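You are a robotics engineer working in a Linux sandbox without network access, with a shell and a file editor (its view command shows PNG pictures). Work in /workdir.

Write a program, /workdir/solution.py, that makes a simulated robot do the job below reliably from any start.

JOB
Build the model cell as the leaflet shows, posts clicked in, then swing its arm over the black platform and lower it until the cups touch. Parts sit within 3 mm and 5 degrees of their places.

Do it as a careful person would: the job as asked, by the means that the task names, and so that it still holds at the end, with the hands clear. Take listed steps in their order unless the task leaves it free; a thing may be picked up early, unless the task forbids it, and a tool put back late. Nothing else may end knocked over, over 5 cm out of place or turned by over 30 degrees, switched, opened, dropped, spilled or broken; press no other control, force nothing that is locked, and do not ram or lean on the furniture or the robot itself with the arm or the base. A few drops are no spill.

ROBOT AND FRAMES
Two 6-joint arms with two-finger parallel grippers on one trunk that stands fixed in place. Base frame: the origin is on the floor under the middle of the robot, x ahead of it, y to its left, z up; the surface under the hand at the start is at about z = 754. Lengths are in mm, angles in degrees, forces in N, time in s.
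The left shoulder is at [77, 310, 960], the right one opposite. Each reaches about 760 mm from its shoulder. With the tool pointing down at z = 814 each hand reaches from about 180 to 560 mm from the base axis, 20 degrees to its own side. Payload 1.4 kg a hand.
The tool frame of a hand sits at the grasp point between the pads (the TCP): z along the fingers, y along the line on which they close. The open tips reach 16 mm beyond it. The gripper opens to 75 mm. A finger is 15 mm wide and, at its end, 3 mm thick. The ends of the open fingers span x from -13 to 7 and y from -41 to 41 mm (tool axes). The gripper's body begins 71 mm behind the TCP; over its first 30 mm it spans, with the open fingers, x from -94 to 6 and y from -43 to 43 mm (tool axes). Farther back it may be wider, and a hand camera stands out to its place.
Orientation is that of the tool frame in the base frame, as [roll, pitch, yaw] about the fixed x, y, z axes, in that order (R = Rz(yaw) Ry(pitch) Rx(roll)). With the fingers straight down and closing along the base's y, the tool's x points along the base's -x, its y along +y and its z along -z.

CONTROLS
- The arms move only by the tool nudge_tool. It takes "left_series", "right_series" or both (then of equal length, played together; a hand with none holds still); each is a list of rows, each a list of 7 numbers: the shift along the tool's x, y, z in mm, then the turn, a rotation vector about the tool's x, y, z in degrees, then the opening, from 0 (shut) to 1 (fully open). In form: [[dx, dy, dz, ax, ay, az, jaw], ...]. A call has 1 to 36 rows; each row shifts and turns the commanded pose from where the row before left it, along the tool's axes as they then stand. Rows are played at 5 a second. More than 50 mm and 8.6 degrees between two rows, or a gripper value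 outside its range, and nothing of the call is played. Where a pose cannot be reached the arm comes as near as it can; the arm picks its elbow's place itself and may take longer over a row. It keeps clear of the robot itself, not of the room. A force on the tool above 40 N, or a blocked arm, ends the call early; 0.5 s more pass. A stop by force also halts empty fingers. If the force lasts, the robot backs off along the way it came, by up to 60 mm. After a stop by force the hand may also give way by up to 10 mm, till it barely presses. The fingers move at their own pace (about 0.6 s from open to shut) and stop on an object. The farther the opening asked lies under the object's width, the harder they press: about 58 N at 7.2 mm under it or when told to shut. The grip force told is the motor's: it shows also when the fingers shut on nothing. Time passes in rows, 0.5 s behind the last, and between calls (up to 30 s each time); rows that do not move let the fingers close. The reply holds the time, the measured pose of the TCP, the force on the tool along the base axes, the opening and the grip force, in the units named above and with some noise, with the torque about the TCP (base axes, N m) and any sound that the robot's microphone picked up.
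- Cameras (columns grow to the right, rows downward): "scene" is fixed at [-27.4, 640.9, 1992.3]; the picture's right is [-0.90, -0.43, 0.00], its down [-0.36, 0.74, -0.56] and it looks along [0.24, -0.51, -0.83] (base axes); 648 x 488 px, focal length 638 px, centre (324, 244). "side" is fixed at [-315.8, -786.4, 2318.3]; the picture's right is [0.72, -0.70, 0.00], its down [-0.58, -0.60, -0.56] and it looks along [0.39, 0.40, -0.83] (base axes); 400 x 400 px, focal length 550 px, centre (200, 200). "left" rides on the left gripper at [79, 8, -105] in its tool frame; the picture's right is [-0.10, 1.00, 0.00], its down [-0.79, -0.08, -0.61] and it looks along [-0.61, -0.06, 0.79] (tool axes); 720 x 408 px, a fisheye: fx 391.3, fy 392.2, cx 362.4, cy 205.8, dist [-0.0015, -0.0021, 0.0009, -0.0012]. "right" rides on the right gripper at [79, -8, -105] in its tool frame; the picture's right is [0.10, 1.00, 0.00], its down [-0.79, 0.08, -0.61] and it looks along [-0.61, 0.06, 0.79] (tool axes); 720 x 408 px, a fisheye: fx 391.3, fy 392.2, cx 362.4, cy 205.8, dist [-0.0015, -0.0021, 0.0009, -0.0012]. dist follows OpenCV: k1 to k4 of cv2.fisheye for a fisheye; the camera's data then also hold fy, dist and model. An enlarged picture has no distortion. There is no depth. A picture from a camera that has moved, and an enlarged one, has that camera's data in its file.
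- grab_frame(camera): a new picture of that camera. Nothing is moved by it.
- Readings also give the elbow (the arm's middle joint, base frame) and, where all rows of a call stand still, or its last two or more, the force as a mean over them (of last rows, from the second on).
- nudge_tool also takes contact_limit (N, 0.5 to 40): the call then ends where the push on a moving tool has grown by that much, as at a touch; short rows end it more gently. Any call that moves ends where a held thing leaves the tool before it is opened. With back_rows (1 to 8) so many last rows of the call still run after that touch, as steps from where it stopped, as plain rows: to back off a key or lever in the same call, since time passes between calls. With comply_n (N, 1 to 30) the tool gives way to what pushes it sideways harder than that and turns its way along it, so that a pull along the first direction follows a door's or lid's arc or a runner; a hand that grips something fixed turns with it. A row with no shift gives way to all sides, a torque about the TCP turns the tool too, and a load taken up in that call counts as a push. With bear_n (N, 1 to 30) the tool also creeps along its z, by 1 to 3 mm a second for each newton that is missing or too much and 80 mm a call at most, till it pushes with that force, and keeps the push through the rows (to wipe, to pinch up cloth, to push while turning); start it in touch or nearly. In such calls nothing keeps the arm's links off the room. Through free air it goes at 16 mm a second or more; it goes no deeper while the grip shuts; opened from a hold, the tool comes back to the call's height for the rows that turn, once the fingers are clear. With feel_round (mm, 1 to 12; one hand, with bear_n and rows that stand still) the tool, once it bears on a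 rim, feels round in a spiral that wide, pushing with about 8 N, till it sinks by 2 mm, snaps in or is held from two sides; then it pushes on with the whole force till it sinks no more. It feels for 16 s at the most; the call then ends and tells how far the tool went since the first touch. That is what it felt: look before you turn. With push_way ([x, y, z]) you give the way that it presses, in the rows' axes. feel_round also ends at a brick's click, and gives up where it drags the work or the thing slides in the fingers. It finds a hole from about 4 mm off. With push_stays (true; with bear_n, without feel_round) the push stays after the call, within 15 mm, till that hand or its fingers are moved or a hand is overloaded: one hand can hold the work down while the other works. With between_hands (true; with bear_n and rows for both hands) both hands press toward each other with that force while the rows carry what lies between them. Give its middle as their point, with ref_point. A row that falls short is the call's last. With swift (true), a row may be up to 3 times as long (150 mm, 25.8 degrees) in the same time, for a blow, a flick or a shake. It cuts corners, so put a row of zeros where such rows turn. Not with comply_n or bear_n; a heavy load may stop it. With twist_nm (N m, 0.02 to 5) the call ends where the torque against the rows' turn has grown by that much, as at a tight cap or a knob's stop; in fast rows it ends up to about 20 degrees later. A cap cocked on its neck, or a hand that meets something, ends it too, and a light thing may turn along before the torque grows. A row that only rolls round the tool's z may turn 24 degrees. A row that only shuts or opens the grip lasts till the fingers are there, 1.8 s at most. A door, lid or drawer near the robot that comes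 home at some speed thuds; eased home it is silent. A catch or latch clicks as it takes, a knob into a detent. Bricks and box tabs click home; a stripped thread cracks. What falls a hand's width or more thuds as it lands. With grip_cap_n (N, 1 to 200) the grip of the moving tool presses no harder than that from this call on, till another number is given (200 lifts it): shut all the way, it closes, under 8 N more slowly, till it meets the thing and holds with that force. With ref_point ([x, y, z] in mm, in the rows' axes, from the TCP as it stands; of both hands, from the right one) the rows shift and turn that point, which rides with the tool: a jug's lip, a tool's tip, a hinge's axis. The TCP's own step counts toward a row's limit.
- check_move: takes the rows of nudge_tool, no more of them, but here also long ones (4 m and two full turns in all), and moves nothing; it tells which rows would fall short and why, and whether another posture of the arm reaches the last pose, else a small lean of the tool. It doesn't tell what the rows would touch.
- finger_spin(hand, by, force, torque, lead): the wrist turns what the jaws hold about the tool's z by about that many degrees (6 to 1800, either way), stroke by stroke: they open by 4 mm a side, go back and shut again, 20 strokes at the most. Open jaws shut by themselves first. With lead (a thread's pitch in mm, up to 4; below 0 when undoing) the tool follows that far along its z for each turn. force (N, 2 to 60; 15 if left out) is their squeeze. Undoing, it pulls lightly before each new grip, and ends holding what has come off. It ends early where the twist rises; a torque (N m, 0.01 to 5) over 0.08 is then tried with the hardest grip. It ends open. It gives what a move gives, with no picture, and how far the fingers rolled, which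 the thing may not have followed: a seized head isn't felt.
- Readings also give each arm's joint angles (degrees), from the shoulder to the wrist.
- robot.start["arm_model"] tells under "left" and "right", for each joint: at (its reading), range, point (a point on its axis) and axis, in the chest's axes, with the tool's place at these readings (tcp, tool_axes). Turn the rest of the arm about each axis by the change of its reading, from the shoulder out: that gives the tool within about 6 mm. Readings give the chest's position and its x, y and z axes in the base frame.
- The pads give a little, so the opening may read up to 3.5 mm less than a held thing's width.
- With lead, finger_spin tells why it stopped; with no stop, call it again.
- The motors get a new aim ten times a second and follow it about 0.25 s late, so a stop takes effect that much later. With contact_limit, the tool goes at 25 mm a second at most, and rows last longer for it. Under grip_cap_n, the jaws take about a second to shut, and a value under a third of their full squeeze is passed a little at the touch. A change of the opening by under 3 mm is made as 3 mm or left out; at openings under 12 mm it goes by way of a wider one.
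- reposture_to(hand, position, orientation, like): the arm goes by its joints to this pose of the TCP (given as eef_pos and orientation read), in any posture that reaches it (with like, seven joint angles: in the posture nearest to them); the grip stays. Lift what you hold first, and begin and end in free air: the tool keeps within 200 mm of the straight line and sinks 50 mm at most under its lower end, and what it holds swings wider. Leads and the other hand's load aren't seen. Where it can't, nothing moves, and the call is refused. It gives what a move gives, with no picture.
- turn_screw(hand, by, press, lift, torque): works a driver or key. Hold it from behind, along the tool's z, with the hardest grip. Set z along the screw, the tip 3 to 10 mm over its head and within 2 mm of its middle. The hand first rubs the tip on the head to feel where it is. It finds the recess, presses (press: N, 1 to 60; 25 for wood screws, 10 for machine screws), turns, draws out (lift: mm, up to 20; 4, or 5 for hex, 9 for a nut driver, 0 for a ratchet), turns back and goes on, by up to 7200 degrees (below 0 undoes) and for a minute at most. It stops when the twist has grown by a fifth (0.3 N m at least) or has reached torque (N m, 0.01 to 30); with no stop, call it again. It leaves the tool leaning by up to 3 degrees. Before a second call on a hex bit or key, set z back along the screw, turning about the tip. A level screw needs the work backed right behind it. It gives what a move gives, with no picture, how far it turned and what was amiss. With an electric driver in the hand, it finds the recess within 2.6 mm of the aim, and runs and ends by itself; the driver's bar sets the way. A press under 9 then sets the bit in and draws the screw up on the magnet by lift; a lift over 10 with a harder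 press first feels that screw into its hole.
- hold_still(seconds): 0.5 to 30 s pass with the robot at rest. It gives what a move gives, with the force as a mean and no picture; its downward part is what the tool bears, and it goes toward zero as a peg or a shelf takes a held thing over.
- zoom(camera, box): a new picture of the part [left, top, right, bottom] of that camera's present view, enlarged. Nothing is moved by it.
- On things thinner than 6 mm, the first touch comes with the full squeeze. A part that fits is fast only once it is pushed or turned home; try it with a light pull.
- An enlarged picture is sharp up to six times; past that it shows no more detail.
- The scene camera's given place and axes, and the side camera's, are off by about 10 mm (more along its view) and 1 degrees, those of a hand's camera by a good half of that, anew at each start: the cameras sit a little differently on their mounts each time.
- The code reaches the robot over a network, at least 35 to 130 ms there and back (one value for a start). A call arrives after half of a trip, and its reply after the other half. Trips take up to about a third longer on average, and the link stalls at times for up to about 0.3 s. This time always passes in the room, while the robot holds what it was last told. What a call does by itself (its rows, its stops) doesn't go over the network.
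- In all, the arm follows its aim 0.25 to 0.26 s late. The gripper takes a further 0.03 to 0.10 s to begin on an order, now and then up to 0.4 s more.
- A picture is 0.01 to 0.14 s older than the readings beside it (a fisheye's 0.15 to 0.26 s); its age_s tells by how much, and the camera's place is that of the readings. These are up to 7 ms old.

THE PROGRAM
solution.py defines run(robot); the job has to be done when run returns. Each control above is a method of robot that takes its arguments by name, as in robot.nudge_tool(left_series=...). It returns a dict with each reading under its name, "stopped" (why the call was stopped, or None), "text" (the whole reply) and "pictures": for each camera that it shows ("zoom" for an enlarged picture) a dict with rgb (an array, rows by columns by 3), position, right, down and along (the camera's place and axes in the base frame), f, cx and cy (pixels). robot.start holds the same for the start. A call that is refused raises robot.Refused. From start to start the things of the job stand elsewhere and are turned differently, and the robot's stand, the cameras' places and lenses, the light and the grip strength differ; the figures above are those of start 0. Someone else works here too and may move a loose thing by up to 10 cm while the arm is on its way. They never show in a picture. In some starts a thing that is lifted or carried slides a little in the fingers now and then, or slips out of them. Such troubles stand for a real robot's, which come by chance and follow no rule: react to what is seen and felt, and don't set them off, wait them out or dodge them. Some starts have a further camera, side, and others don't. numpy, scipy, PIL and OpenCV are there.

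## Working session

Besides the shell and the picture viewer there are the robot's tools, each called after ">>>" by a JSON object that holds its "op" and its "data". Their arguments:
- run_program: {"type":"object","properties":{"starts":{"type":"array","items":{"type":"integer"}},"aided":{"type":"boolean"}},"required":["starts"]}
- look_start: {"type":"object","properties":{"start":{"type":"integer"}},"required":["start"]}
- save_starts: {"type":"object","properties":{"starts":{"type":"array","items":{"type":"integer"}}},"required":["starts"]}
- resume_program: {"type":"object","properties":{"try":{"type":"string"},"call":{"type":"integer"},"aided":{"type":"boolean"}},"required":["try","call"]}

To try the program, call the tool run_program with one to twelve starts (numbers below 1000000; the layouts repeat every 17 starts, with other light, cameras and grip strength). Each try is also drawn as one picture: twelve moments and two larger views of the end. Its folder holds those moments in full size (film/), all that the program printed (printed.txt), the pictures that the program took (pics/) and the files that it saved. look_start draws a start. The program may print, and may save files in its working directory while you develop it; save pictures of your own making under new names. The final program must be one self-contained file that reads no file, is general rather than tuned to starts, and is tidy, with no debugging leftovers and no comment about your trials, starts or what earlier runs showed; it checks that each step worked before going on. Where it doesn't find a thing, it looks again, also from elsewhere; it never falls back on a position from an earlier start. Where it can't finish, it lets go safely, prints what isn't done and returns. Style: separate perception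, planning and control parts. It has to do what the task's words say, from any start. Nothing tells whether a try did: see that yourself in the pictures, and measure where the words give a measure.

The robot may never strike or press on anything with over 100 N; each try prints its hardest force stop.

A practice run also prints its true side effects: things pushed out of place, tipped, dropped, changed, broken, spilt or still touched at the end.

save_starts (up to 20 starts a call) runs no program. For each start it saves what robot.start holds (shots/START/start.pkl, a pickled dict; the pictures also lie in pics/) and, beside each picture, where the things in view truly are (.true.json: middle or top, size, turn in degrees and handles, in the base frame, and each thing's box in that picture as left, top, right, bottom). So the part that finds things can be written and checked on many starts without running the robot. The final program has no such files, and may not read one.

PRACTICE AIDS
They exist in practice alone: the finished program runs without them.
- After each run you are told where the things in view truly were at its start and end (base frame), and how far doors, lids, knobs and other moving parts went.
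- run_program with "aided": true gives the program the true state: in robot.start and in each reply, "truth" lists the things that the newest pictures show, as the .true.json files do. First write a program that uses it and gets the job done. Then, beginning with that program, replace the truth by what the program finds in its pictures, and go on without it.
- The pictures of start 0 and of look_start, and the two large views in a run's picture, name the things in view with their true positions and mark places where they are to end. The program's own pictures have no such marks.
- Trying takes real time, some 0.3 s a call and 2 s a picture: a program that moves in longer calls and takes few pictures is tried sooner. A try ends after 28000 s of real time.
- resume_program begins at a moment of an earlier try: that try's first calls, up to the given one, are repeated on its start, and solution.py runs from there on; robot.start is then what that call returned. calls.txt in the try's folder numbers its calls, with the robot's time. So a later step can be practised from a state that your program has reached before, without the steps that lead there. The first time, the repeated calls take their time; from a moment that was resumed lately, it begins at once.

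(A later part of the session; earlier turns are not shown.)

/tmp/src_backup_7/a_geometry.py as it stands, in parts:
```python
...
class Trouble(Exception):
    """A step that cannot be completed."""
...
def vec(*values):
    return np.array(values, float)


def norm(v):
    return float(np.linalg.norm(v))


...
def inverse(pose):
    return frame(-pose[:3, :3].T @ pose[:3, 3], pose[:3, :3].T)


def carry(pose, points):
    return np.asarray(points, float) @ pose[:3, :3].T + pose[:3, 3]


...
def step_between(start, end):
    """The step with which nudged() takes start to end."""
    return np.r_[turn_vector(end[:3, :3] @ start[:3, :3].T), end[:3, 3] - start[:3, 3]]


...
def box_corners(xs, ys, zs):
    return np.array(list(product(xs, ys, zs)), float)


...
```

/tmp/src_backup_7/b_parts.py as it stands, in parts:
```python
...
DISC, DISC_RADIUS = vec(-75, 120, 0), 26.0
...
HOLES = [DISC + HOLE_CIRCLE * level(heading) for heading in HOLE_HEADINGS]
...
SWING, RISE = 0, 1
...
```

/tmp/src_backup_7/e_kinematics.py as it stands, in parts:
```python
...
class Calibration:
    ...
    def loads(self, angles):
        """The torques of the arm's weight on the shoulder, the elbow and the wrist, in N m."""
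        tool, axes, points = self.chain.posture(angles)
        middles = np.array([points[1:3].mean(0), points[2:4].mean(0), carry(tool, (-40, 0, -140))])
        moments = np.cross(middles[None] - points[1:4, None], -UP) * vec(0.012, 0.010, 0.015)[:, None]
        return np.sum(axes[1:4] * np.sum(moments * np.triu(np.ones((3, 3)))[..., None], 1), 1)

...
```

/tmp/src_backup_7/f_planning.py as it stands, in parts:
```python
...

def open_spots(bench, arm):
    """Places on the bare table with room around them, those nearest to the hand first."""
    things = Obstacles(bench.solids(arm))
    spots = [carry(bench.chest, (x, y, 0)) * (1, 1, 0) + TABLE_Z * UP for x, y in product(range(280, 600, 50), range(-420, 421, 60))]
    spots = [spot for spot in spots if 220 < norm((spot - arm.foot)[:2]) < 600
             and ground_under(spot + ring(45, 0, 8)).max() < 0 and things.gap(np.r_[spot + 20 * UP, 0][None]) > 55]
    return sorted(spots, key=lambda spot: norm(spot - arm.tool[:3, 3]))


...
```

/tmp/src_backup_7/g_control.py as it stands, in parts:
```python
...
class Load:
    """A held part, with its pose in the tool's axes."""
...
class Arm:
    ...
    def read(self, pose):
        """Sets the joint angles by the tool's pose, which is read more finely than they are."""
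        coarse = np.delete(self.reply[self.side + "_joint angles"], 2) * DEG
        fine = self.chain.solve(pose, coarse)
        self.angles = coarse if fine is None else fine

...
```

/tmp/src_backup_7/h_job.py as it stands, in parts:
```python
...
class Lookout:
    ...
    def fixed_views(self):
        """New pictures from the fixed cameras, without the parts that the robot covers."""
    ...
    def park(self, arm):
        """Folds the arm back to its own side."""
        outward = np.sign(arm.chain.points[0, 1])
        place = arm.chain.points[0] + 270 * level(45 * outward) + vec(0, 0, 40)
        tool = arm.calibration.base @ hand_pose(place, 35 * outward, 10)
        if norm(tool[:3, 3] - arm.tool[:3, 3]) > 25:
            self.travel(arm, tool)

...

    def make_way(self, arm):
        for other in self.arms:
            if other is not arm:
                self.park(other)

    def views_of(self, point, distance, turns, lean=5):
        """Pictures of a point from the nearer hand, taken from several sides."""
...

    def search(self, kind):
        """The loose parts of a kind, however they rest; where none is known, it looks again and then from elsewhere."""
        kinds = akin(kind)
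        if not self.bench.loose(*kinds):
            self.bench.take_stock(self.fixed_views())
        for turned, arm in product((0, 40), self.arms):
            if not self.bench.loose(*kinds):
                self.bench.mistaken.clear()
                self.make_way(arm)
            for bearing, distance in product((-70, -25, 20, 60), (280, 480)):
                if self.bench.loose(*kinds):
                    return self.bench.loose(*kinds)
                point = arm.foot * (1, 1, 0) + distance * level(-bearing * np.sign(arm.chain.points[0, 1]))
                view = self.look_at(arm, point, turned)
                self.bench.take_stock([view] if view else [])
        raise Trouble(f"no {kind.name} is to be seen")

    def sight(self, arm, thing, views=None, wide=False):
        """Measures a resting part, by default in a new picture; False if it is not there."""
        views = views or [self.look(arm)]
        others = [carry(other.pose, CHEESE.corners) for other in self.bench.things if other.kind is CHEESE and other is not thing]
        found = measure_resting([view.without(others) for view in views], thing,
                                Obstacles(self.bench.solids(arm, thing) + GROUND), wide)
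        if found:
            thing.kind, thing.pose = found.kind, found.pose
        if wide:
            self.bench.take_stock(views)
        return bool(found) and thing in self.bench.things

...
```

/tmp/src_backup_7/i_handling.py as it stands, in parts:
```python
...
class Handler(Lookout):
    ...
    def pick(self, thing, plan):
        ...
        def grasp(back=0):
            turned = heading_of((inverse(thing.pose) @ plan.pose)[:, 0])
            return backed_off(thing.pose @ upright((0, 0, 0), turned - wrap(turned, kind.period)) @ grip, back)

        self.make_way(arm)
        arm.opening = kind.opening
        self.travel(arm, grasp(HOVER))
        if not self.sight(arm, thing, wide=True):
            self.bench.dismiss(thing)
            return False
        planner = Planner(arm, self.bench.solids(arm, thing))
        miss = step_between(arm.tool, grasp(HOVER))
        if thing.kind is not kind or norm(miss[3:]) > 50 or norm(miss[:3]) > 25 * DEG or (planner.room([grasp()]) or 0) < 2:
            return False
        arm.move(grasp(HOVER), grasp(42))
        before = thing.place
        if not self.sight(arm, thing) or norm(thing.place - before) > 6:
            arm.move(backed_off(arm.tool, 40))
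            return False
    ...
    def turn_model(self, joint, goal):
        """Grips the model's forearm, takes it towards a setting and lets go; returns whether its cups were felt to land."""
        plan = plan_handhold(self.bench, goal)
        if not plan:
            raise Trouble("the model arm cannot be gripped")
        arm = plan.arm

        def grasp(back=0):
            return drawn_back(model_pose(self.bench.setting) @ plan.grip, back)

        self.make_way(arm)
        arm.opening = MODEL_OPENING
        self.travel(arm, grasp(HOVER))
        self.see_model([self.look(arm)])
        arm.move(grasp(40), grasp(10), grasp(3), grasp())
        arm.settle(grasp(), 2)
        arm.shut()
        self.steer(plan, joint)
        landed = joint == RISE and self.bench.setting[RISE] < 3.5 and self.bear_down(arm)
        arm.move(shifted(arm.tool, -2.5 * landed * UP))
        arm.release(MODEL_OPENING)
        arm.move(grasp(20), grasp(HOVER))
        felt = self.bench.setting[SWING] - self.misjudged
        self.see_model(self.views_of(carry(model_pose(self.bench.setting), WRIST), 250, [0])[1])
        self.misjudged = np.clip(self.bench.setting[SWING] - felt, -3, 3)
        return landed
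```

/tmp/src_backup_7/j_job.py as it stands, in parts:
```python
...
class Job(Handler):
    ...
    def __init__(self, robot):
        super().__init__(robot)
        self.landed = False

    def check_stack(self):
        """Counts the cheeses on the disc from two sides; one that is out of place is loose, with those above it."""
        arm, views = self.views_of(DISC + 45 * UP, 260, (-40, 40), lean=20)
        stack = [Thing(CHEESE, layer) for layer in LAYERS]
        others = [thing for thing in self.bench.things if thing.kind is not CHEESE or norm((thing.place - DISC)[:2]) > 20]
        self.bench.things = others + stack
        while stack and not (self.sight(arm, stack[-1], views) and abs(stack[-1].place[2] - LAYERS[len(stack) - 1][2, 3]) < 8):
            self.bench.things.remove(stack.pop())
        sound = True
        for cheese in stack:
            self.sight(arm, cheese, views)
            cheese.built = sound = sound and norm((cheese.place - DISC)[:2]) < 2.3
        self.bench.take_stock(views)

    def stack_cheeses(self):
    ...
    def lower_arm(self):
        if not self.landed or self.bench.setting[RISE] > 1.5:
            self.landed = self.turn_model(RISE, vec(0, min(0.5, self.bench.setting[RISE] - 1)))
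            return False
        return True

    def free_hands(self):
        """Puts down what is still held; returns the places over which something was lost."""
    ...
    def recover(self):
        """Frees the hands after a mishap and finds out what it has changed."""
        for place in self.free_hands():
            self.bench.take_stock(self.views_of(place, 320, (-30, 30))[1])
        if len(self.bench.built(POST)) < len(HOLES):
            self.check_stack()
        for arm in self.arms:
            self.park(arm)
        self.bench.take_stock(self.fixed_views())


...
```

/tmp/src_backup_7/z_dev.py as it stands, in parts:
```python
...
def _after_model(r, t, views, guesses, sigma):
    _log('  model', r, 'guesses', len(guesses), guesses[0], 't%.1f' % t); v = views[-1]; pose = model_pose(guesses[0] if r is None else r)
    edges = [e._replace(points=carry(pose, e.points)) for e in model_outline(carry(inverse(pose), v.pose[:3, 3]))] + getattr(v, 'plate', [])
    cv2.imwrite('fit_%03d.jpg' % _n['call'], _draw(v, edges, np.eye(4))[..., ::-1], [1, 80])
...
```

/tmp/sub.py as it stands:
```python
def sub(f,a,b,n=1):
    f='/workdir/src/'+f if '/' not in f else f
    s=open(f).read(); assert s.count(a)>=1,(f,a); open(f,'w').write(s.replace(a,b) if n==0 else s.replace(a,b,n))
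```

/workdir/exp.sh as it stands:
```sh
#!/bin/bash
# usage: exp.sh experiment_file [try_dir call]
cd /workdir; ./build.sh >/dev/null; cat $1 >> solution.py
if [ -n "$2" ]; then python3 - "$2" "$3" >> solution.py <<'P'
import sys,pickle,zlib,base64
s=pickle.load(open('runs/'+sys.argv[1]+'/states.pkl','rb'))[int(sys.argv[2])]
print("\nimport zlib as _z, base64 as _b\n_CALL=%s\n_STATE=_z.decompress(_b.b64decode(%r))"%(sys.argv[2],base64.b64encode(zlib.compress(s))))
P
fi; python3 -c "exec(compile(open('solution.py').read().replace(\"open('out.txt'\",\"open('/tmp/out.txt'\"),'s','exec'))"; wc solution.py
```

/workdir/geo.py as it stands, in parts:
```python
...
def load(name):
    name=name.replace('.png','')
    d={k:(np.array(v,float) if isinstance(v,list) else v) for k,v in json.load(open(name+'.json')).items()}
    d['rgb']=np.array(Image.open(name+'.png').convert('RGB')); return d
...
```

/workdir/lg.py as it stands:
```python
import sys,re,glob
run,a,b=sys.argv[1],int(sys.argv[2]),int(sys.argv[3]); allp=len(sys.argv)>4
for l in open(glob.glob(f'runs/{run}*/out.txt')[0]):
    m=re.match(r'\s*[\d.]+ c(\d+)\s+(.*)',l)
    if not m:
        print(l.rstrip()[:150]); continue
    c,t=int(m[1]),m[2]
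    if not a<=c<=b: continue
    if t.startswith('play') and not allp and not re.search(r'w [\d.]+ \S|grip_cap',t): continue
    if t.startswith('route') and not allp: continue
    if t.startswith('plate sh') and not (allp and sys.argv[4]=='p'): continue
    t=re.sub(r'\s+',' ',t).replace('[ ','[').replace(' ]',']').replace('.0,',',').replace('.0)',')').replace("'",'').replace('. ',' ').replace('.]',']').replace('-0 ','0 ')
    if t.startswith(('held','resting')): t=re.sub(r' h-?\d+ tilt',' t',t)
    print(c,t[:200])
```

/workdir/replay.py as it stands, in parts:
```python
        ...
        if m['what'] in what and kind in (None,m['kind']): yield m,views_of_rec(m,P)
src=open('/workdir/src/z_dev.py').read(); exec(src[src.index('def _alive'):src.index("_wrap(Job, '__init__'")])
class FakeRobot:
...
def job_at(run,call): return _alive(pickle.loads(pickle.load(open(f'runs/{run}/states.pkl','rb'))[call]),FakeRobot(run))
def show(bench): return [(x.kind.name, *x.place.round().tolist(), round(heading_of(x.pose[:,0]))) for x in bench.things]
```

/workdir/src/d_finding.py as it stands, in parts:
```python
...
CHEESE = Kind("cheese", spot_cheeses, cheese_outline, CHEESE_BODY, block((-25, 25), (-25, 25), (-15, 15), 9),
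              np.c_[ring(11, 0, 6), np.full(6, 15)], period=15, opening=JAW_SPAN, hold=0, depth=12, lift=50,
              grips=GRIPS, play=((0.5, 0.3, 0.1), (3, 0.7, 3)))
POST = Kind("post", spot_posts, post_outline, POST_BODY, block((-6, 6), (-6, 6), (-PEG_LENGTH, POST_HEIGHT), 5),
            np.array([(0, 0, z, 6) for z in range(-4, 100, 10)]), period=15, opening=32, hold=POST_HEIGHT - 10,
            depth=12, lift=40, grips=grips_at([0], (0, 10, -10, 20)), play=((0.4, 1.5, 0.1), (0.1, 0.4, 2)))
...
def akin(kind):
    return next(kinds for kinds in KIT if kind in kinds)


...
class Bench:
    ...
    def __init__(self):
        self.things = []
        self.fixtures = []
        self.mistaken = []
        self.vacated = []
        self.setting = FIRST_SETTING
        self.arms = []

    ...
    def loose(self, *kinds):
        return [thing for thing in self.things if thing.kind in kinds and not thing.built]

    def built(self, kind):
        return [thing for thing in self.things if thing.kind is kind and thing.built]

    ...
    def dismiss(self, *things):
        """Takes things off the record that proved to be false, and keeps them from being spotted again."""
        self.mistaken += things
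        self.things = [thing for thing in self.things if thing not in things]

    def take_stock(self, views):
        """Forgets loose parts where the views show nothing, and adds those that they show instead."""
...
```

View /workdir/v/a.png

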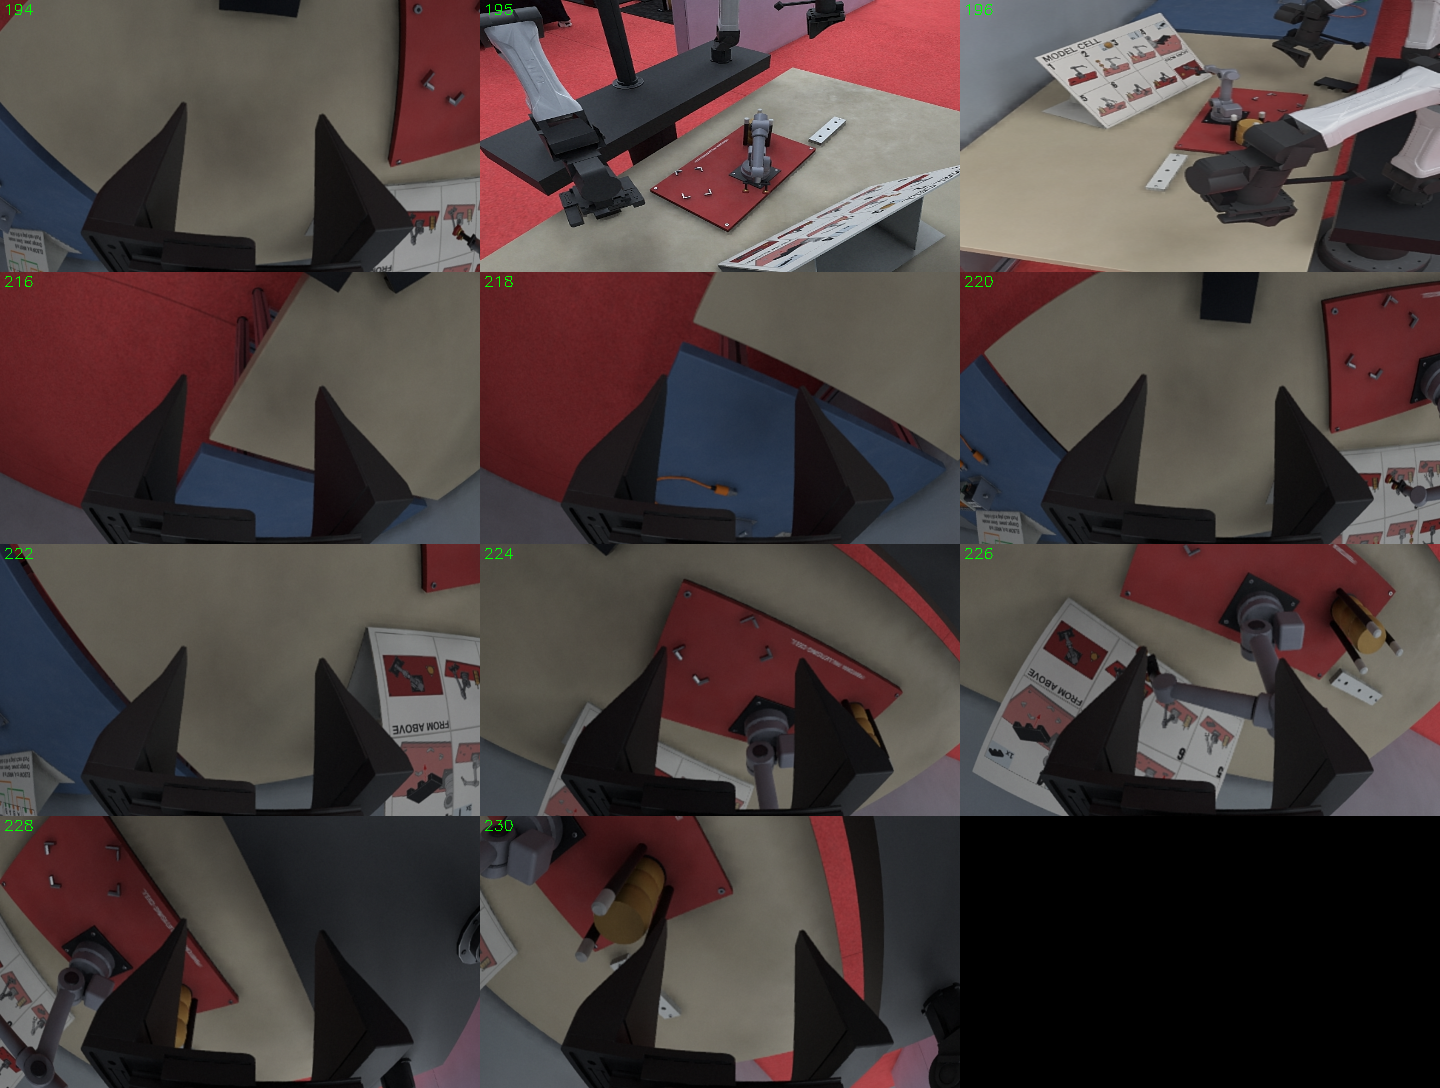

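```bash
cd /workdir && python3 - <<'E'
from sub import sub
s=open('src/h_job.py').read()
a=s.index('    def search(self, kind):'); b=s.index('    def sight(')
s=s[:a]+'''    def search(self, kind):
        """The loose parts of a kind, however they rest; where none is known, it looks again and then from elsewhere."""
        bench, kinds = self.bench, akin(kind)
        if not bench.loose(*kinds):
            self.make_way()
            bench.take_stock(self.fixed_views())
        points = plan_search(bench)
        for turned, point in product((0, 40, -40), points):
            if bench.loose(*kinds):
                return bench.loose(*kinds)
            if point is points[0]:
                bench.mistaken.clear()
            with suppress(Trouble):
                bench.take_stock(self.views_of(point, 360, [turned])[1])
        raise Trouble(f"no {kind.name} is to be seen")

'''+s[b:]
open('src/h_job.py','w').write(s)
sub('h_job.py','def make_way(self, arm):','def make_way(self, arm=None):\n        """Parks the arms, but for one."""')
sub('f_planning.py','''def open_spots(''','''def plan_search(bench):
    """Points whose pictures cover the table, those first that are nearest to where a part last went missing."""
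    points = bench.missed * (1, 1, 0) + box_corners(range(-480, 481, 120), range(-1280, 1281, 320), [0])
    ahead, aside, _ = carry(inverse(bench.chest), points).T
    return sorted(points[(190 < ahead) & (ahead < 720) & (abs(aside) < 660)], key=lambda point: norm(point - bench.missed))


def open_spots(''')
sub('d_finding.py','''        self.vacated = []
''','''        self.vacated = []
        self.missed = DISC  # where a part last went missing
''')
sub('i_handling.py','''            self.bench.dismiss(thing)
            return False''','''            self.bench.dismiss(thing)
            self.bench.missed = thing.place
            return False''')
sub('j_job.py','''        for place in self.free_hands():
            self.bench.take_stock(self.views_of(place, 320, (-30, 30))[1])
        if len(self.bench.built(POST)) < len(HOLES):
            self.check_stack()
        for arm in self.arms:
            self.park(arm)
''','''        for place in self.free_hands():
            self.bench.missed = place
            self.bench.take_stock(self.views_of(place, 320, (-30, 30))[1])
        if len(self.bench.built(POST)) < len(HOLES):
            self.check_stack()
        self.make_way()
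''')
sub('j_job.py','''        sound = True
''','''        sound, tolerance = True, 8 if self.bench.built(POST) else 2.3  # the posts centre a stack as they go in
''')
sub('j_job.py','norm((cheese.place - DISC)[:2]) < 2.3','norm((cheese.place - DISC)[:2]) < tolerance')
E
python3 lg.py 035_start38 22 58 a | grep -v "route\|stock" | cut -c1-150 | tail -26; python3 lg.py 035_start46 200 245 | cut -c1-150 | grep -v setting
```

```text
33 held cheese [-170.4 281.3 47.5] t [0.3 0.8] d [0 0.1 0 0 0 0.4] *0.92/123 TRUE [-171 281 46] 41.0
34 play r 22 p[-75.8 117.9 45.1] h90 l-19 err [-0.8 3.1 -0.4] r0.5 F [-1 0 -0] w 49.4
35 held cheese [-76.8 124.7 38.8] t [-0.3 -0.7] d [-0.1 0 0 0 0 -0] *0.86/114 TRUE [-77 125 39] 146.0
36 play r 3 p[-75.4 117.3 32.4] h90 l-19 err [-0.9 3.2 1.2] r0.7 F [0 0 -0] w 49.4
37 play r 3 p[-74.9 113.9 29.5] h90 l-19 err [-1.4 3.1 -0.6] r0.6 F [0 0 -0] w 49.4
38 held cheese [-75.1 118.3 23.7] t [0 -0.6] d [0 0 0 0 0 -0] *0.89/118 TRUE [-75 118 24] 146.0
39 play r 8 p[-74.4 113.7 21.2] h90 l-20 err [-0.8 2.3 2.1] r0.4 F [0 0 1] w 49.4
40 held cheese [-74.3 117.8 15.3] t [0.1 0.1] d [-0.1 0 0 0 0 -0.1] *0.87/116 TRUE [-75 118 15] 146.0
41 play r 8 p[-75.2 113.8 20.9] h90 l-20 err [-1.6 1.3 1.7] r0.3 F [-1 0 1] w 49.4
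42 held cheese [-74.4 117.2 15.3] t [0 0.3] d [-0.1 0 0 0 0 -0] *0.89/119 TRUE [-75 117 15] 146.0
43 play r 8 p[-73.1 114.3 21] h90 l-20 err [0.4 1.2 1.8] r0.3 F [0 -1 1] w 49.4
44 held cheese [-73.5 119.3 15.3] t [0.1 0.2] d [0 0 0 0 0 -0] *0.88/117 TRUE [-74 119 15] 146.0
45 play r 8 p[-74 115.6 21.6] h90 l-20 err [0.7 1.4 2.3] r0.1 F [0 0 -0] w 49.4
46 held cheese [-73.3 119.8 15.7] t [0 0.1] d [-0.1 0 0 0 0 -0] *0.88/116 TRUE [-74 120 16] 146.0
47 play r 5 p[-74.4 113.5 34.6] h90 l-20 err [-1.3 -0.6 -3.2] r0.3 F [0 0 -1] w 49.4
48 play r 2 p[-74.5 114.1 42.3] h90 l-20 err [0.5 -0.4 -3.4] r0.2 F [0 0 -2] w 49.4
49 held cheese [-74.5 118.8 36.6] t [0.1 0.1] d [0 0 0 0 0 0.1] *0.87/115 TRUE [-75 119 36] 146.0
50 play r 3 p[-74 115.1 33] h90 l-19 err [0.8 0.8 1.7] r0.4 F [0 1 0] w 49.4
51 held cheese [-73.9 119.7 27.5] t [-0.3 -0.3] d [0 0 0 0 0 -0.1] *0.90/119 TRUE [-74 120 27] 146.0
52 play r 8 p[-74.7 115.1 21.1] h90 l-19 err [0.7 0.7 1.9] r0.6 F [1 0 1] w 49.4
53 held cheese [-74.4 119.2 15.2] t [-0.3 -0.1] d [0 0 0 0 0 -0.2] *0.89/118 TRUE [-75 119 15] 146.0
54 play r 8 p[-75 114.8 21.5] h90 l-20 err [0.5 0.2 2.2] r0.3 F [-1 0 -0] w 49.4
55 held cheese [-75.2 119.2 15.6] t [0.2 0.1] d [0 0 0 0 0 0] *0.89/117 TRUE [-76 119 16] 146.0
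56 play r 0 p[-75.9 113.9 19.4] h90 l-20 err [-0.3 -0.6 0.1] r0.1 F [1 1 1] w 57.4
57 play r 0 p[-75.9 114.2 20.2] h90 l-20 err [-0.2 -0.3 1] r0.1 F [-1 -1 -0] w 74.9
58 play r 4 p[-76.5 112.6 68.9] h90 l-20 err [-0.6 -1.6 -1.3] r0.2 F [0 -1 -1] w 74.9
200 play r 0 {grip_cap_n: 200} p[47.7 -78.6 161.4] h112 l18 err [0.7 -0.6 -0.2] r0.3 F [-1 0 -0] w 18.9
214 model [0.87 35.8] guesses 1 [0.07 35.15] t0.1
214 handhold [0 0.5] (397, right, array([92., 0., 160]), p[92.9 0 164] h180 l15, np.float64(0), array([0 , 0.5])) t14.3
216 model [0.7 35.88] guesses 1 [0.87 35.8] t0.0
219 play r 0 {grip_cap_n: 200} p[-55.8 -73.7 164.3] h53 l14 err [-0.5 -0.9 1.2] r0.1 F [1 0 2] w 18.9
231 model [-0.38 2.24] guesses 1 [-0.27 0.57] t0.0
231 handhold [0 0.5] (397, right, array([92., 0., 160]), p[92.9 0 164] h180 l15, np.float64(0), array([0 , 0.5])) t9.1
233 model [-0.16 3.04] guesses 1 [-0.38 2.24] t0.1
235 play r 0 {grip_cap_n: 200} p[-83.2 -105.6 107.5] h52 l47 err [-0.6 -0.2 0.4] r0.2 F [0 -1 1] w 19.4
244 model [0.48 0.87] guesses 1 [0.35 2.85] t0.0
245 end
```

```bash
cd /workdir && python3 lg.py 035_start46 219 244 a | cut -c1-130 | grep -v "route"; grep -h "  model " runs/035*/out.txt | awk '{print $2,$4,$5,$6}' | tr '\n' ';'; python3 -c "
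import json,glob
print([t for t in json.load(open(sorted(glob.glob('shots/1/pics/*scene.true.json')+glob.glob('shots/1/*scene.true.json'))[0])).get('things') if 'arm' in t['name']])" | cut -c1-900
```

```text
219 play r 0 {grip_cap_n: 200} p[-55.8 -73.7 164.3] h53 l14 err [-0.5 -0.9 1.2] r0.1 F [1 0 2] w 18.9
219 setting [0.74 35.88]
220 play r 5 p[-69.5 -87.2 146.4] h51 l26 err [-1.1 -0.6 1.6] r0.4 F [1 1 2] w 18.9
220 setting [-0.67 24.14]
220 setting [-0.67 24.14]
221 play r 5 p[-78.8 -98.8 125] h51 l38 err [-1.1 -0.8 2] r0.4 F [-1 -1 2] w 18.9
221 setting [-0.69 12.44]
221 setting [-0.69 12.44]
222 play r 5 p[-83.6 -104.8 108.1] h52 l46 err [-1.1 -1.1 1.8] r0.3 F [-4 -3 4] w 18.9
222 setting [-0.7 4.09]
222 setting [-0.7 4.09]
223 play r 5 p[-85.3 -105.6 102.4] h51 l49 err [-1.6 -0.6 1.4] r0.2 F [-1 -2 2] w 18.9
223 setting [-1.03 1.46]
223 setting [-1.03 1.46]
224 play r 5 p[-85.8 -106.2 100.6] h52 l50 err [-2.2 -0.6 1.1] r0.1 F [-3 -2 3] w 18.9
224 setting [-1.07 0.57]
224 setting [-1.07 0.57]
225 play r 3 p[-85.3 -106.1 99.3] h52 l50 err [-1.7 -0.6 3.8] r0.4 F [-7 -6 10] w 18.9
226 play r 1 p[-85.3 -106.9 99.7] h52 l50 err [0 -0.8 2.9] r0.1 F [-3 -1 5] w 18.9
227 play r 0 p[-86.6 -106.8 97.2] h52 l50 err [-1.3 -0.7 0.3] r0.1 F [0 0 -0] w 26.9
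228 play r 0 p[-86.8 -106.8 96.7] h52 l50 err [-1.5 -0.7 -0.2] r0.2 F [-1 -1 0] w 45.9
229 play r 7 p[-123 -154.6 152.5] h52 l49 err [-1.6 -0.2 -1.5] r0.3 F [0 0 -1] w 45.9
230 play r 8 p[-158.3 -149.3 171.6] h26 l20 err [-1.2 -1.1 -0.7] r0.2 F [0 -1 0] w 45.9
231 model [-0.38 2.24] guesses 1 [-0.27 0.57] t0.0
231 handhold [0 0.5] (397, right, array([92., 0., 160]), p[92.9 0 164] h180 l15, np.float64(0), array([0 , 0.5])) t9.1
232 play r 7 p[-121.6 -152.8 159.7] h52 l48 err [-1.7 -0.8 0.5] r0.2 F [1 -1 1] w 45.9
233 model [-0.16 3.04] guesses 1 [-0.38 2.24] t0.1
234 play r 8 p[-83.3 -105.6 107.6] h52 l47 err [-0.7 -0.2 0.5] r0.2 F [1 0 0] w 45.9
235 play r 0 {grip_cap_n: 200} p[-83.2 -105.6 107.5] h52 l47 err [-0.6 -0.2 0.4] r0.2 F [0 -1 1] w 19.4
235 setting [-0.32 3.04]
236 play r 5 p[-82.6 -106.6 107] h52 l49 err [1.3 -0.6 3.7] r0.3 F [-2 0 4] w 19.4
236 setting [0.15 2.81]
236 setting [0.15 2.81]
237 play r 5 p[-82.8 -105 106.5] h51 l51 err [2.7 1 6.8] r1.1 F [-5 -4 8] w 19.4
237 setting [-0.34 2.85]
237 setting [-0.34 2.85]
238 play r 3 p[-82.8 -104.8 106.1] h51 l52 err [2.8 1.2 10.5] r1.6 F [-9 -7 14] w 19.4
239 play r 1 p[-82.7 -105 106.6] h51 l52 err [0.1 -0.3 3] r0.4 F [-2 -1 4] w 19.4
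240 play r 0 p[-82.8 -105.1 106.5] h51 l52 err [0 -0.4 2.9] r0.3 F [0 0 0] w 27.4
241 play r 0 p[-83.6 -105.4 104] h51 l52 err [-0.8 -0.6 0.4] r0.1 F [2 0 -2] w 46.2
242 play r 7 p[-119.4 -152 159.3] h52 l47 err [-2 0.8 -1.8] r0.3 F [1 0 -0] w 46.2
243 play r 9 p[-131.6 -137.1 191.9] h26 l5 err [-1.3 -0.4 -1] r0.4 F [0 -1 -1] w 46.2
244 model [0.48 0.87] guesses 1 [0.35 2.85] t0.0
c20 [70.3 35.03] guesses;c216 [69.74 35.1 ];c232 [ 1.41 35.06];c234 [ 0.84 35.16];c250 [-0.86 0.49] guesses;c20 [69.35 34.9 ];c227 [69.95 35.09] guesses;c245 [ 0.71 35.39];c247 [ 0.4 36.91];c263 [0.54 0.19] guesses;c20 [69.96 35.18] guesses;c204 [70.06 34.85] guesses;c222 [ 0.99 36.33];c224 [ 0.75 35.37];c240 [-0.27 0.07] guesses;c20 [69.98 35.3 ];c229 [69.61 35.25] guesses;c246 [ 1.13 35.85];c248 [ 0.9 35.87];c263 [-0.61 0.31] guesses;c20 [70.43 34.94] guesses;c293 [69.98 35.07] guesses;c310 [ 1.02 35.67];c312 [ 1.03 35.62];c327 [-0.17 0.08] guesses;c20 [69.78 35.21] guesses;c203 [69.88 34.89] guesses;c220 [ 0.84 35.31];c222 [ 0.6 35.33];c238 [-0.7 1.06] guesses;c20 [70.52 34.92] guesses;c247 [69.94 35.15] guesses;c265 [ 0.25 35.04];c267 [ 0.01 35.1;c282 [0.45 0.25] guesses;c20 [70.34 35.04] guesses;c20 [70.05 35.16] guesses;c217 [69.8 35.11] guesses;c235 [ 0.07 35.54];c237 [-0.4 35.52] guesses;c252 [-0.02 0.19] guesses;c20 [69.77 35.31] guesses;c209 [70.09 34.98] guesses;c226 [ 1.72 35.67];c228 [ 1.45 37.32];c243 [-0.62 0.17] guesses;c20 [70.1 35.14] guesses;c197 [70.18 35.08] guesses;c214 [ 0.87 35.8;c216 [ 0.7 35.88];c231 [-0.38 2.24] guesses;c233 [-0.16 3.04] guesses;c244 [0.48 0.87] guesses;c20 [70.23 35.08] guesses;c223 [69.88 35.12] guesses;c244 [-0.2 35.41] guesses;c246 [-0.35 35.52] guesses;c261 [0.15 0.16] guesses;[{'name': 'model arm', 'centre': [458.0, -96.0, 907.0], 'handles': [[484.0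, -137.0, 922.0]], 'moves': 'turns', 'axis': [-0.85, -0.53, 0.0], 'pivot': [452.0, -87.0, 818.0], 'now': 35.0, 'shut_open': [-6.0, 40.0], 'box': [216, 165, 294, 232]}, {'name': 'model arm turret', 'centre': [446.0, -65.0, 803.0], 'moves': 'turns', 'axis': [0.0, 0.0, 1.0], 'pivot': [445.0, -75.0, 754.0], 'now': 70.0, 'shut_open': [-25.0, 85.0], 'box': [260, 220, 304, 251]}]
```

```bash
cd /workdir && python3 - <<'E'
from sub import sub
sub('i_handling.py','WRIST), 250, [0])[1])','WRIST), 250, (-35, 35))[1])')
sub('j_job.py','''        self.landed = False

''','''        self.landings = 0  # how often the cups were felt to land since the last swing

''')
sub('j_job.py','''            self.landed = False
''','''            self.landings = 0
''')
sub('j_job.py','''        if not self.landed or self.bench.setting[RISE] > 1.5:
            self.landed = self.turn_model(RISE, vec(0, min(0.5, self.bench.setting[RISE] - 1)))
''','''        rise = self.bench.setting[RISE]
        if not self.landings or rise > 1.75 * self.landings:
            self.landings = self.landings + 1 if self.turn_model(RISE, vec(0, min(0.5, rise - 1))) else 0
''')
sub('z_dev.py',"""guesses[0], 't%.1f' % t); v""","""guesses[0], 'TRUE', [x.get('now') for x in (_n.get('truth') or []) if 'now' in x]); v""")
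E
grep -n "truth" src/z_dev.py | head -5 | cut -c1-200; python3 lg.py 026_start0 50 70 a | cut -c1-170; python3 - <<'E'
import pickle
s=pickle.loads(pickle.load(open('runs/026_start0/states.pkl','rb'))[63])
def keys(p,d=0):
    if p[0]=='obj':
        print(' '*d,p[1],list(p[2]))
        for k,v in p[2].items():
            if k in('bench','arms','load'): keys(v,d+1)
    elif p[0]=='list':
        for x in p[1]: keys(x,d+1)
keys(s)
E
```

```text
13:    def __init__(s, r): s._r = r; s.start = r.start; _n['truth'] = r.start.get('truth'); _truth('x', UP)
22:            if r.get('truth'): _n['truth'] = r['truth']
51:def _truth(name, place):
52:    T = _n.get('truth') or []; T = T['things'] if isinstance(T, dict) else T
64:         *['%s%.2f/%d' % ('*' * (p is pose), f.share, f.count) for p, f in sorted(fits, key=lambda x: -x[1].share)[:3]], _truth(kind.name, shown[:3, 3]))
50 play r 6 p[-207.5 -59 55.7] h-15 l-20 err [-1.4 0 0.1] r0.1 F [0 0 -1] w 49.4
51 held cheese [-200.9 -61.3 51] t [0.1 0.3] d [0 0 0 0.9 -0.2 -0.6] *0.82/73 0.72/82 TRUE [-201 -61 51] -136.0
51 route 5 clear -0..25 q [49 51 72 76 97 -24] t2.4
52 play r 32 p[-128.3 35.6 109.6] h42 l-18 err [0 0 0] r0.0 F [0 0 -1] w 0.0 stopped in row 22 (right hand): the held thing left the tool; the commanded pose is now the m
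52 TROUBLE Halted the right arm did not get through its move
52 route 2 clear 44..58 q [43 -11 125 63 92 37] t0.0
53 play r 8 p[-207 25.5 172.1] h7 l5 err [1.1 0.3 -1.4] r0.3 F [0 1 -0] w 0.0
54 route 2 clear 57..70 q [30 -11 125 63 86 -36] t0.0
55 play r 11 p[-159.6 -38.8 173.5] h67 l5 err [-0.4 -0.2 0.1] r0.4 F [-1 0 -1] w 0.0
56 stock [(ch, -117, 445), (po, 43, 245), (po, 47, 297), (po, 43, 345), (pl, -17, -287), (ch, -89, 16)] t0.2
56 route 2 clear 69..55 q [44 16 99 62 92 43] t0.0
57 play r 11 p[-124.7 116.8 162.2] h3 l5 err [-0.9 -0.7 -0.4] r0.4 F [-1 0 1] w 0.0
58 route 2 clear 55..35 q [40 16 99 61 85 -42] t0.0
59 play r 14 p[-80.5 71.7 162.7] h83 l5 err [0.6 0.2 0.1] r0.2 F [0 0 -0] w 0.0
60 resting cheese [-74.9 120.6 14.8] t [0 0] d [0 0 0 0.1 0.4 -0.7] *0.96/270 TRUE [-75 121 15] 108.0
60 stock [(ch, -117, 445), (po, 43, 245), (po, 47, 297), (po, 43, 345), (pl, -17, -287), (ch, -89, 16)] t0.1
60 route 3 clear 35..83 q [-45 -1 108 63 88 -8] t3.9
61 play r 24 p[-147.4 -315.3 212.6] h-35 l12 err [0.3 -0.4 2.7] r0.4 F [0 0 0] w 0.0
63 stock [(ch, -117, 445), (po, 43, 245), (po, 47, 297), (po, 43, 345), (pl, -17, -287), (ch, -89, 16)] t0.0
63 plan cheese [-89 16 15] None t3.9
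63 plan cheese [-117 445 1] (324, left, 20, -75) t3.4
63 route 2 clear 82..52 q [0 -3 141 40 73 -75] t0.0
64 play l 18 p[-119.2 462.9 85] h-75 l20 err [2.9 -1 0.8] r0.3 F [0 1 0] w 75.0
65 resting cheese [-116.9 443.1 0.5] t [0 -0] d [0 0 0 0 -1.7 -0.5] *0.96/134 0.96/134 0.45/62 TRUE [-118 444 1] 27.0
65 stock [(ch, -117, 443), (po, 43, 245), (po, 47, 297), (po, 43, 345), (pl, -17, -287), (ch, -89, 16)] t0.0
66 play l 4 p[-118.2 454.5 47.6] h-75 l20 err [2.2 -1.4 1.4] r0.4 F [1 -1 1] w 75.0
67 resting cheese [-117.2 443.1 0.3] t [0 -0] d [0 0 0 -0.3 0 -0.2] *0.98/136 TRUE [-118 444 1] 27.0
68 play l 6 p[-117.8 445.9 4.7] h-75 l20 err [0.9 -3 0] r0.6 F [-1 0 1] w 75.0
69 play l 3 p[-119.3 447.7 4] h-75 l20 err [0.3 -4.2 -0.5] r0.6 F [0 0 1] w 75.0
70 play l 0 p[-119.9 449 4.1] h-75 l20 err [-0.3 -2.9 -0.4] r0.4 F [0 -1 0] w 49.2
  File "solution.py", line 2083, in run
    left = next((steps[k:] for k, (_, step) in enumerate(steps) if not step()), [])
  File "solution.py", line 2083, in <genexpr>
    left = next((steps[k:] for k, (_, step) in enumerate(steps) if not step()), [])
                                                                       ~~~~^^
  File "solution.py", line 2000, in stack_cheeses
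    arm = self.fetch(lambda: strays() or self.search(CHEESE), goal, 25 * UP)
  File "solution.py", line 1819, in fetch
    raise Trouble("no part for the next step could be picked up")
<run_path>.Trouble: no part for the next step could be picked up

During handling of the above exception, another exception occurred:

Traceback (most recent call last):
  File "solution.py", line 2217, in run
    else: _run(robot)
          ~~~~^^^^^^^
  File "solution.py", line 2089, in run
    job.recover()
    ~~~~~~~~~~~^^
  File "solution.py", line 2068, in recover
    self.check_stack()
    ~~~~~~~~~~~~~~~~^^
  File "solution.py", line 1975, in check_stack
    arm, views = self.views_of(DISC + 40 * UP, 260, (-40, 40))
                 ~~~~~~~~~~~~~^^^^^^^^^^^^^^^^^^^^^^^^^^^^^^^^
  File "solution.py", line 1683, in views_of
    views = [view for view in (self.look_at(arm, point, turned, distance) for turned in turns) if view]
                              ^^^^^^^^^^^^^^^^^^^^^^^^^^^^^^^^^^^^^^^^^^^^^^^^^^^^^^^^^^^^^^^^
  File "solution.py", line 1683, in <genexpr>
    views = [view for view in (self.look_at(arm, point, turned, distance) for turned in turns) if view]
                               ~~~~~~~~~~~~^^^^^^^^^^^^^^^^^^^^^^^^^^^^^^
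  File "solution.py", line 1640, in look_at
    self.travel(arm, tool)
    ~~~~~~~~~~~^^^^^^^^^^^
  File "solution.py", line 1626, in travel
    arm.follow(planner.route(arm.angles, goal))
    ~~~~~~~~~~^^^^^^^^^^^^^^^^^^^^^^^^^^^^^^^^^
  File "solution.py", line 1496, in follow
    self.go(aims[1:], rest=1)
    ~~~~~~~^^^^^^^^^^^^^^^^^^
  File "solution.py", line 1485, in go
    if not self.play(aims, rest):
           ~~~~~~~~~^^^^^^^^^^^^
  File "solution.py", line 2208, in _play
    def _play(s, *a, **k): _snap(); return _pl(s, *a, **k)
                                           ~~~^^^^^^^^^^^^
  File "solution.py", line 2127, in g
    t = _time.time(); r = f(*a, **k); after(r, _time.time() - t, *a, **k); return r
                          ~^^^^^^^^^
  File "solution.py", line 1474, in play
    self.reply = self.robot.nudge_tool(**{self.side + "_series": rows[first:first + 36]}, **options)
                 ~~~~~~~~~~~~~~~~~~~~~^^^^^^^^^^^^^^^^^^^^^^^^^^^^^^^^^^^^^^^^^^^^^^^^^^^^^^^^^^^^^^
  File "solution.py", line 2118, in g
    if _n['call'] > _MOST or _n.get('troubles', 0) > _TROUBLES: raise RuntimeError('dev cap')
                                                                ^^^^^^^^^^^^^^^^^^^^^^^^^^^^^
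RuntimeError: dev cap

 Job ['robot', 'bench', 'fixed', 'vacated', 'stack_checked', 'landed']
  Bench ['things', 'fixtures', 'mistaken', 'setting', 'arms']
    Arm ['robot', 'side', 'chest', 'chain', 'told_mount', 'calibration', 'angles', 'aim', 'opening', 'width', 'load', 'clicked', 'reply']
    Arm ['robot', 'side', 'chest', 'chain', 'told_mount', 'calibration', 'angles', 'aim', 'opening', 'width', 'load', 'clicked', 'reply']
```

```bash
cd /workdir && cat > e10.py <<'E'

def experiment(job):
    b = job.bench
    b.vacated, b.missed = [], DISC
    job.misjudged = 0.0; job.landings = 0
    for a in job.arms: a.halted = a.side == 'right'; a.load = None
    a = job.arms[1]; a.aim = a.reading
    a.load = Load(CHEESE, np.eye(4), 49.4)
    job.recover()
    for _ in range(8):
        try:
            if job.stack_cheeses(): break
        except Trouble: job.recover()
E
python3 - <<'E'
from replay import *
s=pickle.loads(pickle.load(open('runs/026_start0/states.pkl','rb'))[52])
j=job_at('026_start0',52); a=j.arms[1]; print(show(j.bench),a.load,a.opening,a.width, step_between(a.aim,a.reading).round(2))
E
./exp.sh e10.py 026_start0 52
```

```text
[('cheese', -117.0, 445.0, 1.0, 0), ('post', 43.0, 245.0, 0.0, 0), ('post', 47.0, 297.0, 0.0, 0), ('post', 43.0, 345.0, 0.0, 0), ('platform', -17.0, -287.0, -5.0, 90), ('cheese', -75.0, 120.0, 15.0, 75)] None 0.0 0.0 [0. 0. 0. 0. 0. 0.]
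  2367  13908 137985 solution.py
```

>>> {"op": "resume_program", "data": {"try": "026_start0", "call": 52, "aided": true}}

```text
start 0: the program ran to its end; ended at 691 s after 338 calls; force stops 0; side effects: none; picture: runs/036_start0/film.png
truly, at the start (base frame, mm): model platform middle [381.0, -465.0, 749.0], turned -178.0 degrees; model cheese middle [195.0, -236.0, 755.0], turned -136.0 degrees; model cheese middle [277.0, 269.0, 755.0], turned 27.0 degrees; model cheese middle [344.0, 83.0, 755.0], turned 153.0 degrees; magazine post middle [440.0, 168.0, 808.0], turned -90.0 degrees; magazine post middle [440.0, 120.0, 808.0], turned -90.0 degrees; magazine post middle [440.0, 72.0, 808.0], turned -90.0 degrees; model arm middle [408.0, -196.0, 907.0], turned to 35.0 degrees (shut -6.0, open 40.0); model arm turret middle [396.0, -165.0, 803.0], turned to 70.0 degrees (shut -25.0, open 85.0); model cell leaflet middle [707.0, -275.0, 873.0], turned -93.0 degrees
truly, at the end (base frame, mm): model platform middle [381.0, -465.0, 749.0], turned -178.0 degrees; model cheese middle [303.0, -160.0, 780.0], turned -88.0 degrees; model cheese middle [320.0, -55.0, 799.0], turned 12.0 degrees; model cheese middle [320.0, -54.0, 769.0], turned 108.0 degrees; magazine post middle [440.0, 168.0, 808.0], turned -90.0 degrees; magazine post middle [440.0, 120.0, 808.0], turned -90.0 degrees; magazine post middle [440.0, 72.0, 808.0], turned -90.0 degrees; model arm middle [408.0, -196.0, 907.0], turned to 35.0 degrees (shut -6.0, open 40.0); model arm turret middle [396.0, -165.0, 803.0], turned to 70.0 degrees (shut -25.0, open 85.0)
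truly, parts that move: model arm turns from -6 (shut) to 40 (open) degrees: 35 at the start, 35 to 35 on the way, 35 at the end; model arm turret turns from -25 (shut) to 85 (open) degrees: 70 at the start, 70 to 70 on the way, 70 at the end
c130 no part for the next step could be picked up
c183 no part for the next step could be picked up
c235 no part for the next step could be picked up
c292 no part for the next step could be picked up
c339 no part for the next step could be picked up
c390 no part for the next step could be picked up
CRASH RuntimeError('dev cap')
```

```bash
cd /workdir && python3 lg.py 036_start0 52 200 | cut -c1-170 | head -70
```

```text
56 stock [(ch, -117, 445), (po, 43, 245), (po, 47, 297), (po, 43, 345), (pl, -17, -287), (ch, -89, 16)] t0.2
60 resting cheese False t [0 0] d [0 0 0 0 0 0] 0.00/0 0.00/0 TRUE [-75 121 15] 108.0
60 resting cheese [-74.9 120.6 15.6] t [-3.2 2.1] d [-2.1 -3.2 0 0.1 0.6 -29.4] *1.00/57 0.03/4 TRUE [-75 121 15] 108.0
60 resting cheese [-74.8 120.6 14.7] t [0 0] d [0 0 0 0.2 0.6 -0.3] *0.95/266 TRUE [-75 121 15] 108.0
60 resting cheese [-74.8 120.6 14.7] t [0 0] d [0 0 0 0 0 -0] *0.95/267 TRUE [-75 121 15] 108.0
60 stock [(ch, -117, 445), (po, 43, 245), (po, 47, 297), (po, 43, 345), (pl, -17, -287), (ch, -89, 16)] t0.1
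63 stock [(ch, -117, 445), (po, 43, 245), (po, 47, 297), (po, 43, 345), (pl, -17, -287), (ch, -89, 16)] t0.0
63 plan cheese [-89 16 15] None t3.9
63 plan cheese [-117 445 1] (324, left, 20, -75) t5.7
65 resting cheese [-116.9 443.3 0.6] t [0 -0] d [0 0 0 0 -1.5 -0.4] *0.98/137 0.98/137 0.42/59 TRUE [-118 444 1] 27.0
65 stock [(ch, -117, 443), (po, 43, 245), (po, 47, 297), (po, 43, 345), (pl, -17, -287), (ch, -89, 16)] t0.0
67 resting cheese [-116.9 443.4 0.5] t [0 -0] d [0 0 0 0 0.2 -0] *0.96/133 TRUE [-118 444 1] 27.0
71 play l 0 {grip_cap_n: 200} p[-119.7 449.5 4.7] h-75 l20 err [-1.6 -3.1 -0.5] r0.5 F [1 0 1] w 49.2
73 held cheese [-119.5 440.7 48.5] t [0.6 0] d [0.1 -0.1 0 -0.1 0.1 -1.1] *0.86/119 TRUE [-120 442 49] 27.0
75 held cheese [-73.8 119.5 68.7] t [0.2 -0.2] d [0 -0.1 0 0 0.2 0.1] *0.55/77 TRUE [-74 120 69] 12.0
78 held cheese [-76.3 119.7 54.6] t [0.1 0.1] d [0 0 0 0.1 0.5 0.1] *0.51/71 TRUE [-77 119 54] 12.0
80 held cheese [-76.8 119.7 46.2] t [0 0.1] d [0 0 0 -0.1 -0.4 -0.1] *0.46/64 TRUE [-77 120 46] 12.0
82 held cheese [-76 118.8 46.5] t [-0.1 0.2] d [0 -0.1 0 0 0 -0] *0.45/63 TRUE [-76 119 47] 12.0
84 held cheese [-75.4 119 46.1] t [0 0.1] d [0 0 0 0 -0.1 -0.1] *0.45/63 TRUE [-76 119 46] 12.0
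86 held cheese [-76 120.3 46.5] t [-0.1 0.1] d [0 0 0 0 0.1 0] *0.44/61 TRUE [-76 120 47] 12.0
90 resting cheese [-74.8 120.7 45.2] t [0 -0] d [0 0 0 0.9 0.4 0.2] *0.96/71 TRUE [-75 120 45] 12.0
90 plan cheese [-89 16 15] None t3.9
93 stock [(po, 43, 245), (po, 47, 297), (po, 43, 345), (pl, -17, -287), (ro, -93, 16)] t0.3
93 plan rolled_cheese [-93 16 26] None t0.3
95 stock [(po, 43, 245), (po, 47, 297), (po, 43, 345), (pl, -17, -287)] t0.2
97 stock [(po, 43, 245), (po, 47, 297), (po, 43, 345), (pl, -17, -287)] t0.3
99 stock [(po, 43, 245), (po, 47, 297), (po, 43, 345), (pl, -17, -287), (ro, -93, 20)] t0.3
99 plan rolled_cheese [-93 20 26] None t0.3
102 stock [(po, 43, 245), (po, 47, 297), (po, 43, 345), (pl, -17, -287)] t0.2
104 stock [(po, 43, 245), (po, 47, 297), (po, 43, 345), (pl, -17, -287)] t0.2
106 stock [(po, 43, 245), (po, 47, 297), (po, 43, 345), (pl, -17, -287), (ro, -93, 20)] t0.2
106 plan rolled_cheese [-93 20 26] None t0.2
109 stock [(po, 43, 245), (po, 47, 297), (po, 43, 345), (pl, -17, -287)] t0.2
111 stock [(po, 43, 245), (po, 47, 297), (po, 43, 345), (pl, -17, -287)] t0.2
113 stock [(po, 43, 245), (po, 47, 297), (po, 43, 345), (pl, -17, -287), (ro, -93, 20)] t0.3
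113 plan rolled_cheese [-93 20 26] None t0.2
116 stock [(po, 43, 245), (po, 47, 297), (po, 43, 345), (pl, -17, -287)] t0.2
118 stock [(po, 43, 245), (po, 47, 297), (po, 43, 345), (pl, -17, -287)] t0.2
120 stock [(po, 43, 245), (po, 47, 297), (po, 43, 345), (pl, -17, -287), (ro, -93, 20)] t0.2
120 plan rolled_cheese [-93 20 26] None t0.2
123 stock [(po, 43, 245), (po, 47, 297), (po, 43, 345), (pl, -17, -287)] t0.2
125 stock [(po, 43, 245), (po, 47, 297), (po, 43, 345), (pl, -17, -287)] t0.2
127 stock [(po, 43, 245), (po, 47, 297), (po, 43, 345), (pl, -17, -287), (ro, -93, 20)] t0.3
127 plan rolled_cheese [-93 20 26] None t0.2
130 stock [(po, 43, 245), (po, 47, 297), (po, 43, 345), (pl, -17, -287), (ch, -89, 8)] t0.2
130 plan cheese [-89 8 15] None t3.9
130 TROUBLE Trouble no part for the next step could be picked up
134 resting cheese [-75 120.4 44.6] t [-2.1 1] d [-1 -2.1 0 0 0.4 -30.4] *0.96/44 0.04/5 TRUE [-75 120 45] 12.0
134 resting cheese [-75 120.3 44.8] t [0 0] d [0 0 0 0 0.3 -0.2] *0.96/144 TRUE [-75 120 45] 12.0
134 resting cheese [-74.6 120.4 15.3] t [0 0] d [0 0 0 0.4 0.4 0.3] *1.00/91 TRUE [-75 121 15] 108.0
134 resting cheese [-75 120.2 44.8] t [0 0] d [0 0 0 0 0 -0] *0.95/142 TRUE [-75 120 45] 12.0
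134 stock [(po, 43, 245), (po, 47, 297), (po, 43, 345), (pl, -17, -287)] t0.1
137 stock [(po, 43, 245), (po, 47, 297), (po, 43, 345), (pl, -17, -287)] t0.1
139 stock [(po, 43, 245), (po, 47, 297), (po, 43, 345), (pl, -17, -287)] t0.1
141 stock [(po, 43, 245), (po, 47, 297), (po, 43, 345), (pl, -17, -287)] t0.2
143 stock [(po, 43, 245), (po, 47, 297), (po, 43, 345), (pl, -17, -287), (ro, -93, 16)] t0.3
143 plan rolled_cheese [-93 16 26] None t0.2
146 stock [(po, 43, 245), (po, 47, 297), (po, 43, 345), (pl, -17, -287)] t0.2
148 stock [(po, 43, 245), (po, 47, 297), (po, 43, 345), (pl, -17, -287)] t0.2
150 stock [(po, 43, 245), (po, 47, 297), (po, 43, 345), (pl, -17, -287), (ro, -93, 20)] t0.2
150 plan rolled_cheese [-93 20 26] None t0.1
153 stock [(po, 43, 245), (po, 47, 297), (po, 43, 345), (pl, -17, -287)] t0.2
155 stock [(po, 43, 245), (po, 47, 297), (po, 43, 345), (pl, -17, -287)] t0.2
157 stock [(po, 43, 245), (po, 47, 297), (po, 43, 345), (pl, -17, -287), (ro, -93, 16)] t0.3
157 plan rolled_cheese [-93 16 26] None t0.2
160 stock [(po, 43, 245), (po, 47, 297), (po, 43, 345), (pl, -17, -287), (ch, -89, 12)] t0.1
160 plan cheese [-89 12 15] None t4.1
162 stock [(po, 43, 245), (po, 47, 297), (po, 43, 345), (pl, -17, -287)] t0.2
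164 stock [(po, 43, 245), (po, 47, 297), (po, 43, 345), (pl, -17, -287)] t0.3
166 stock [(po, 43, 245), (po, 47, 297), (po, 43, 345), (pl, -17, -287), (ro, -93, 20)] t0.3
```

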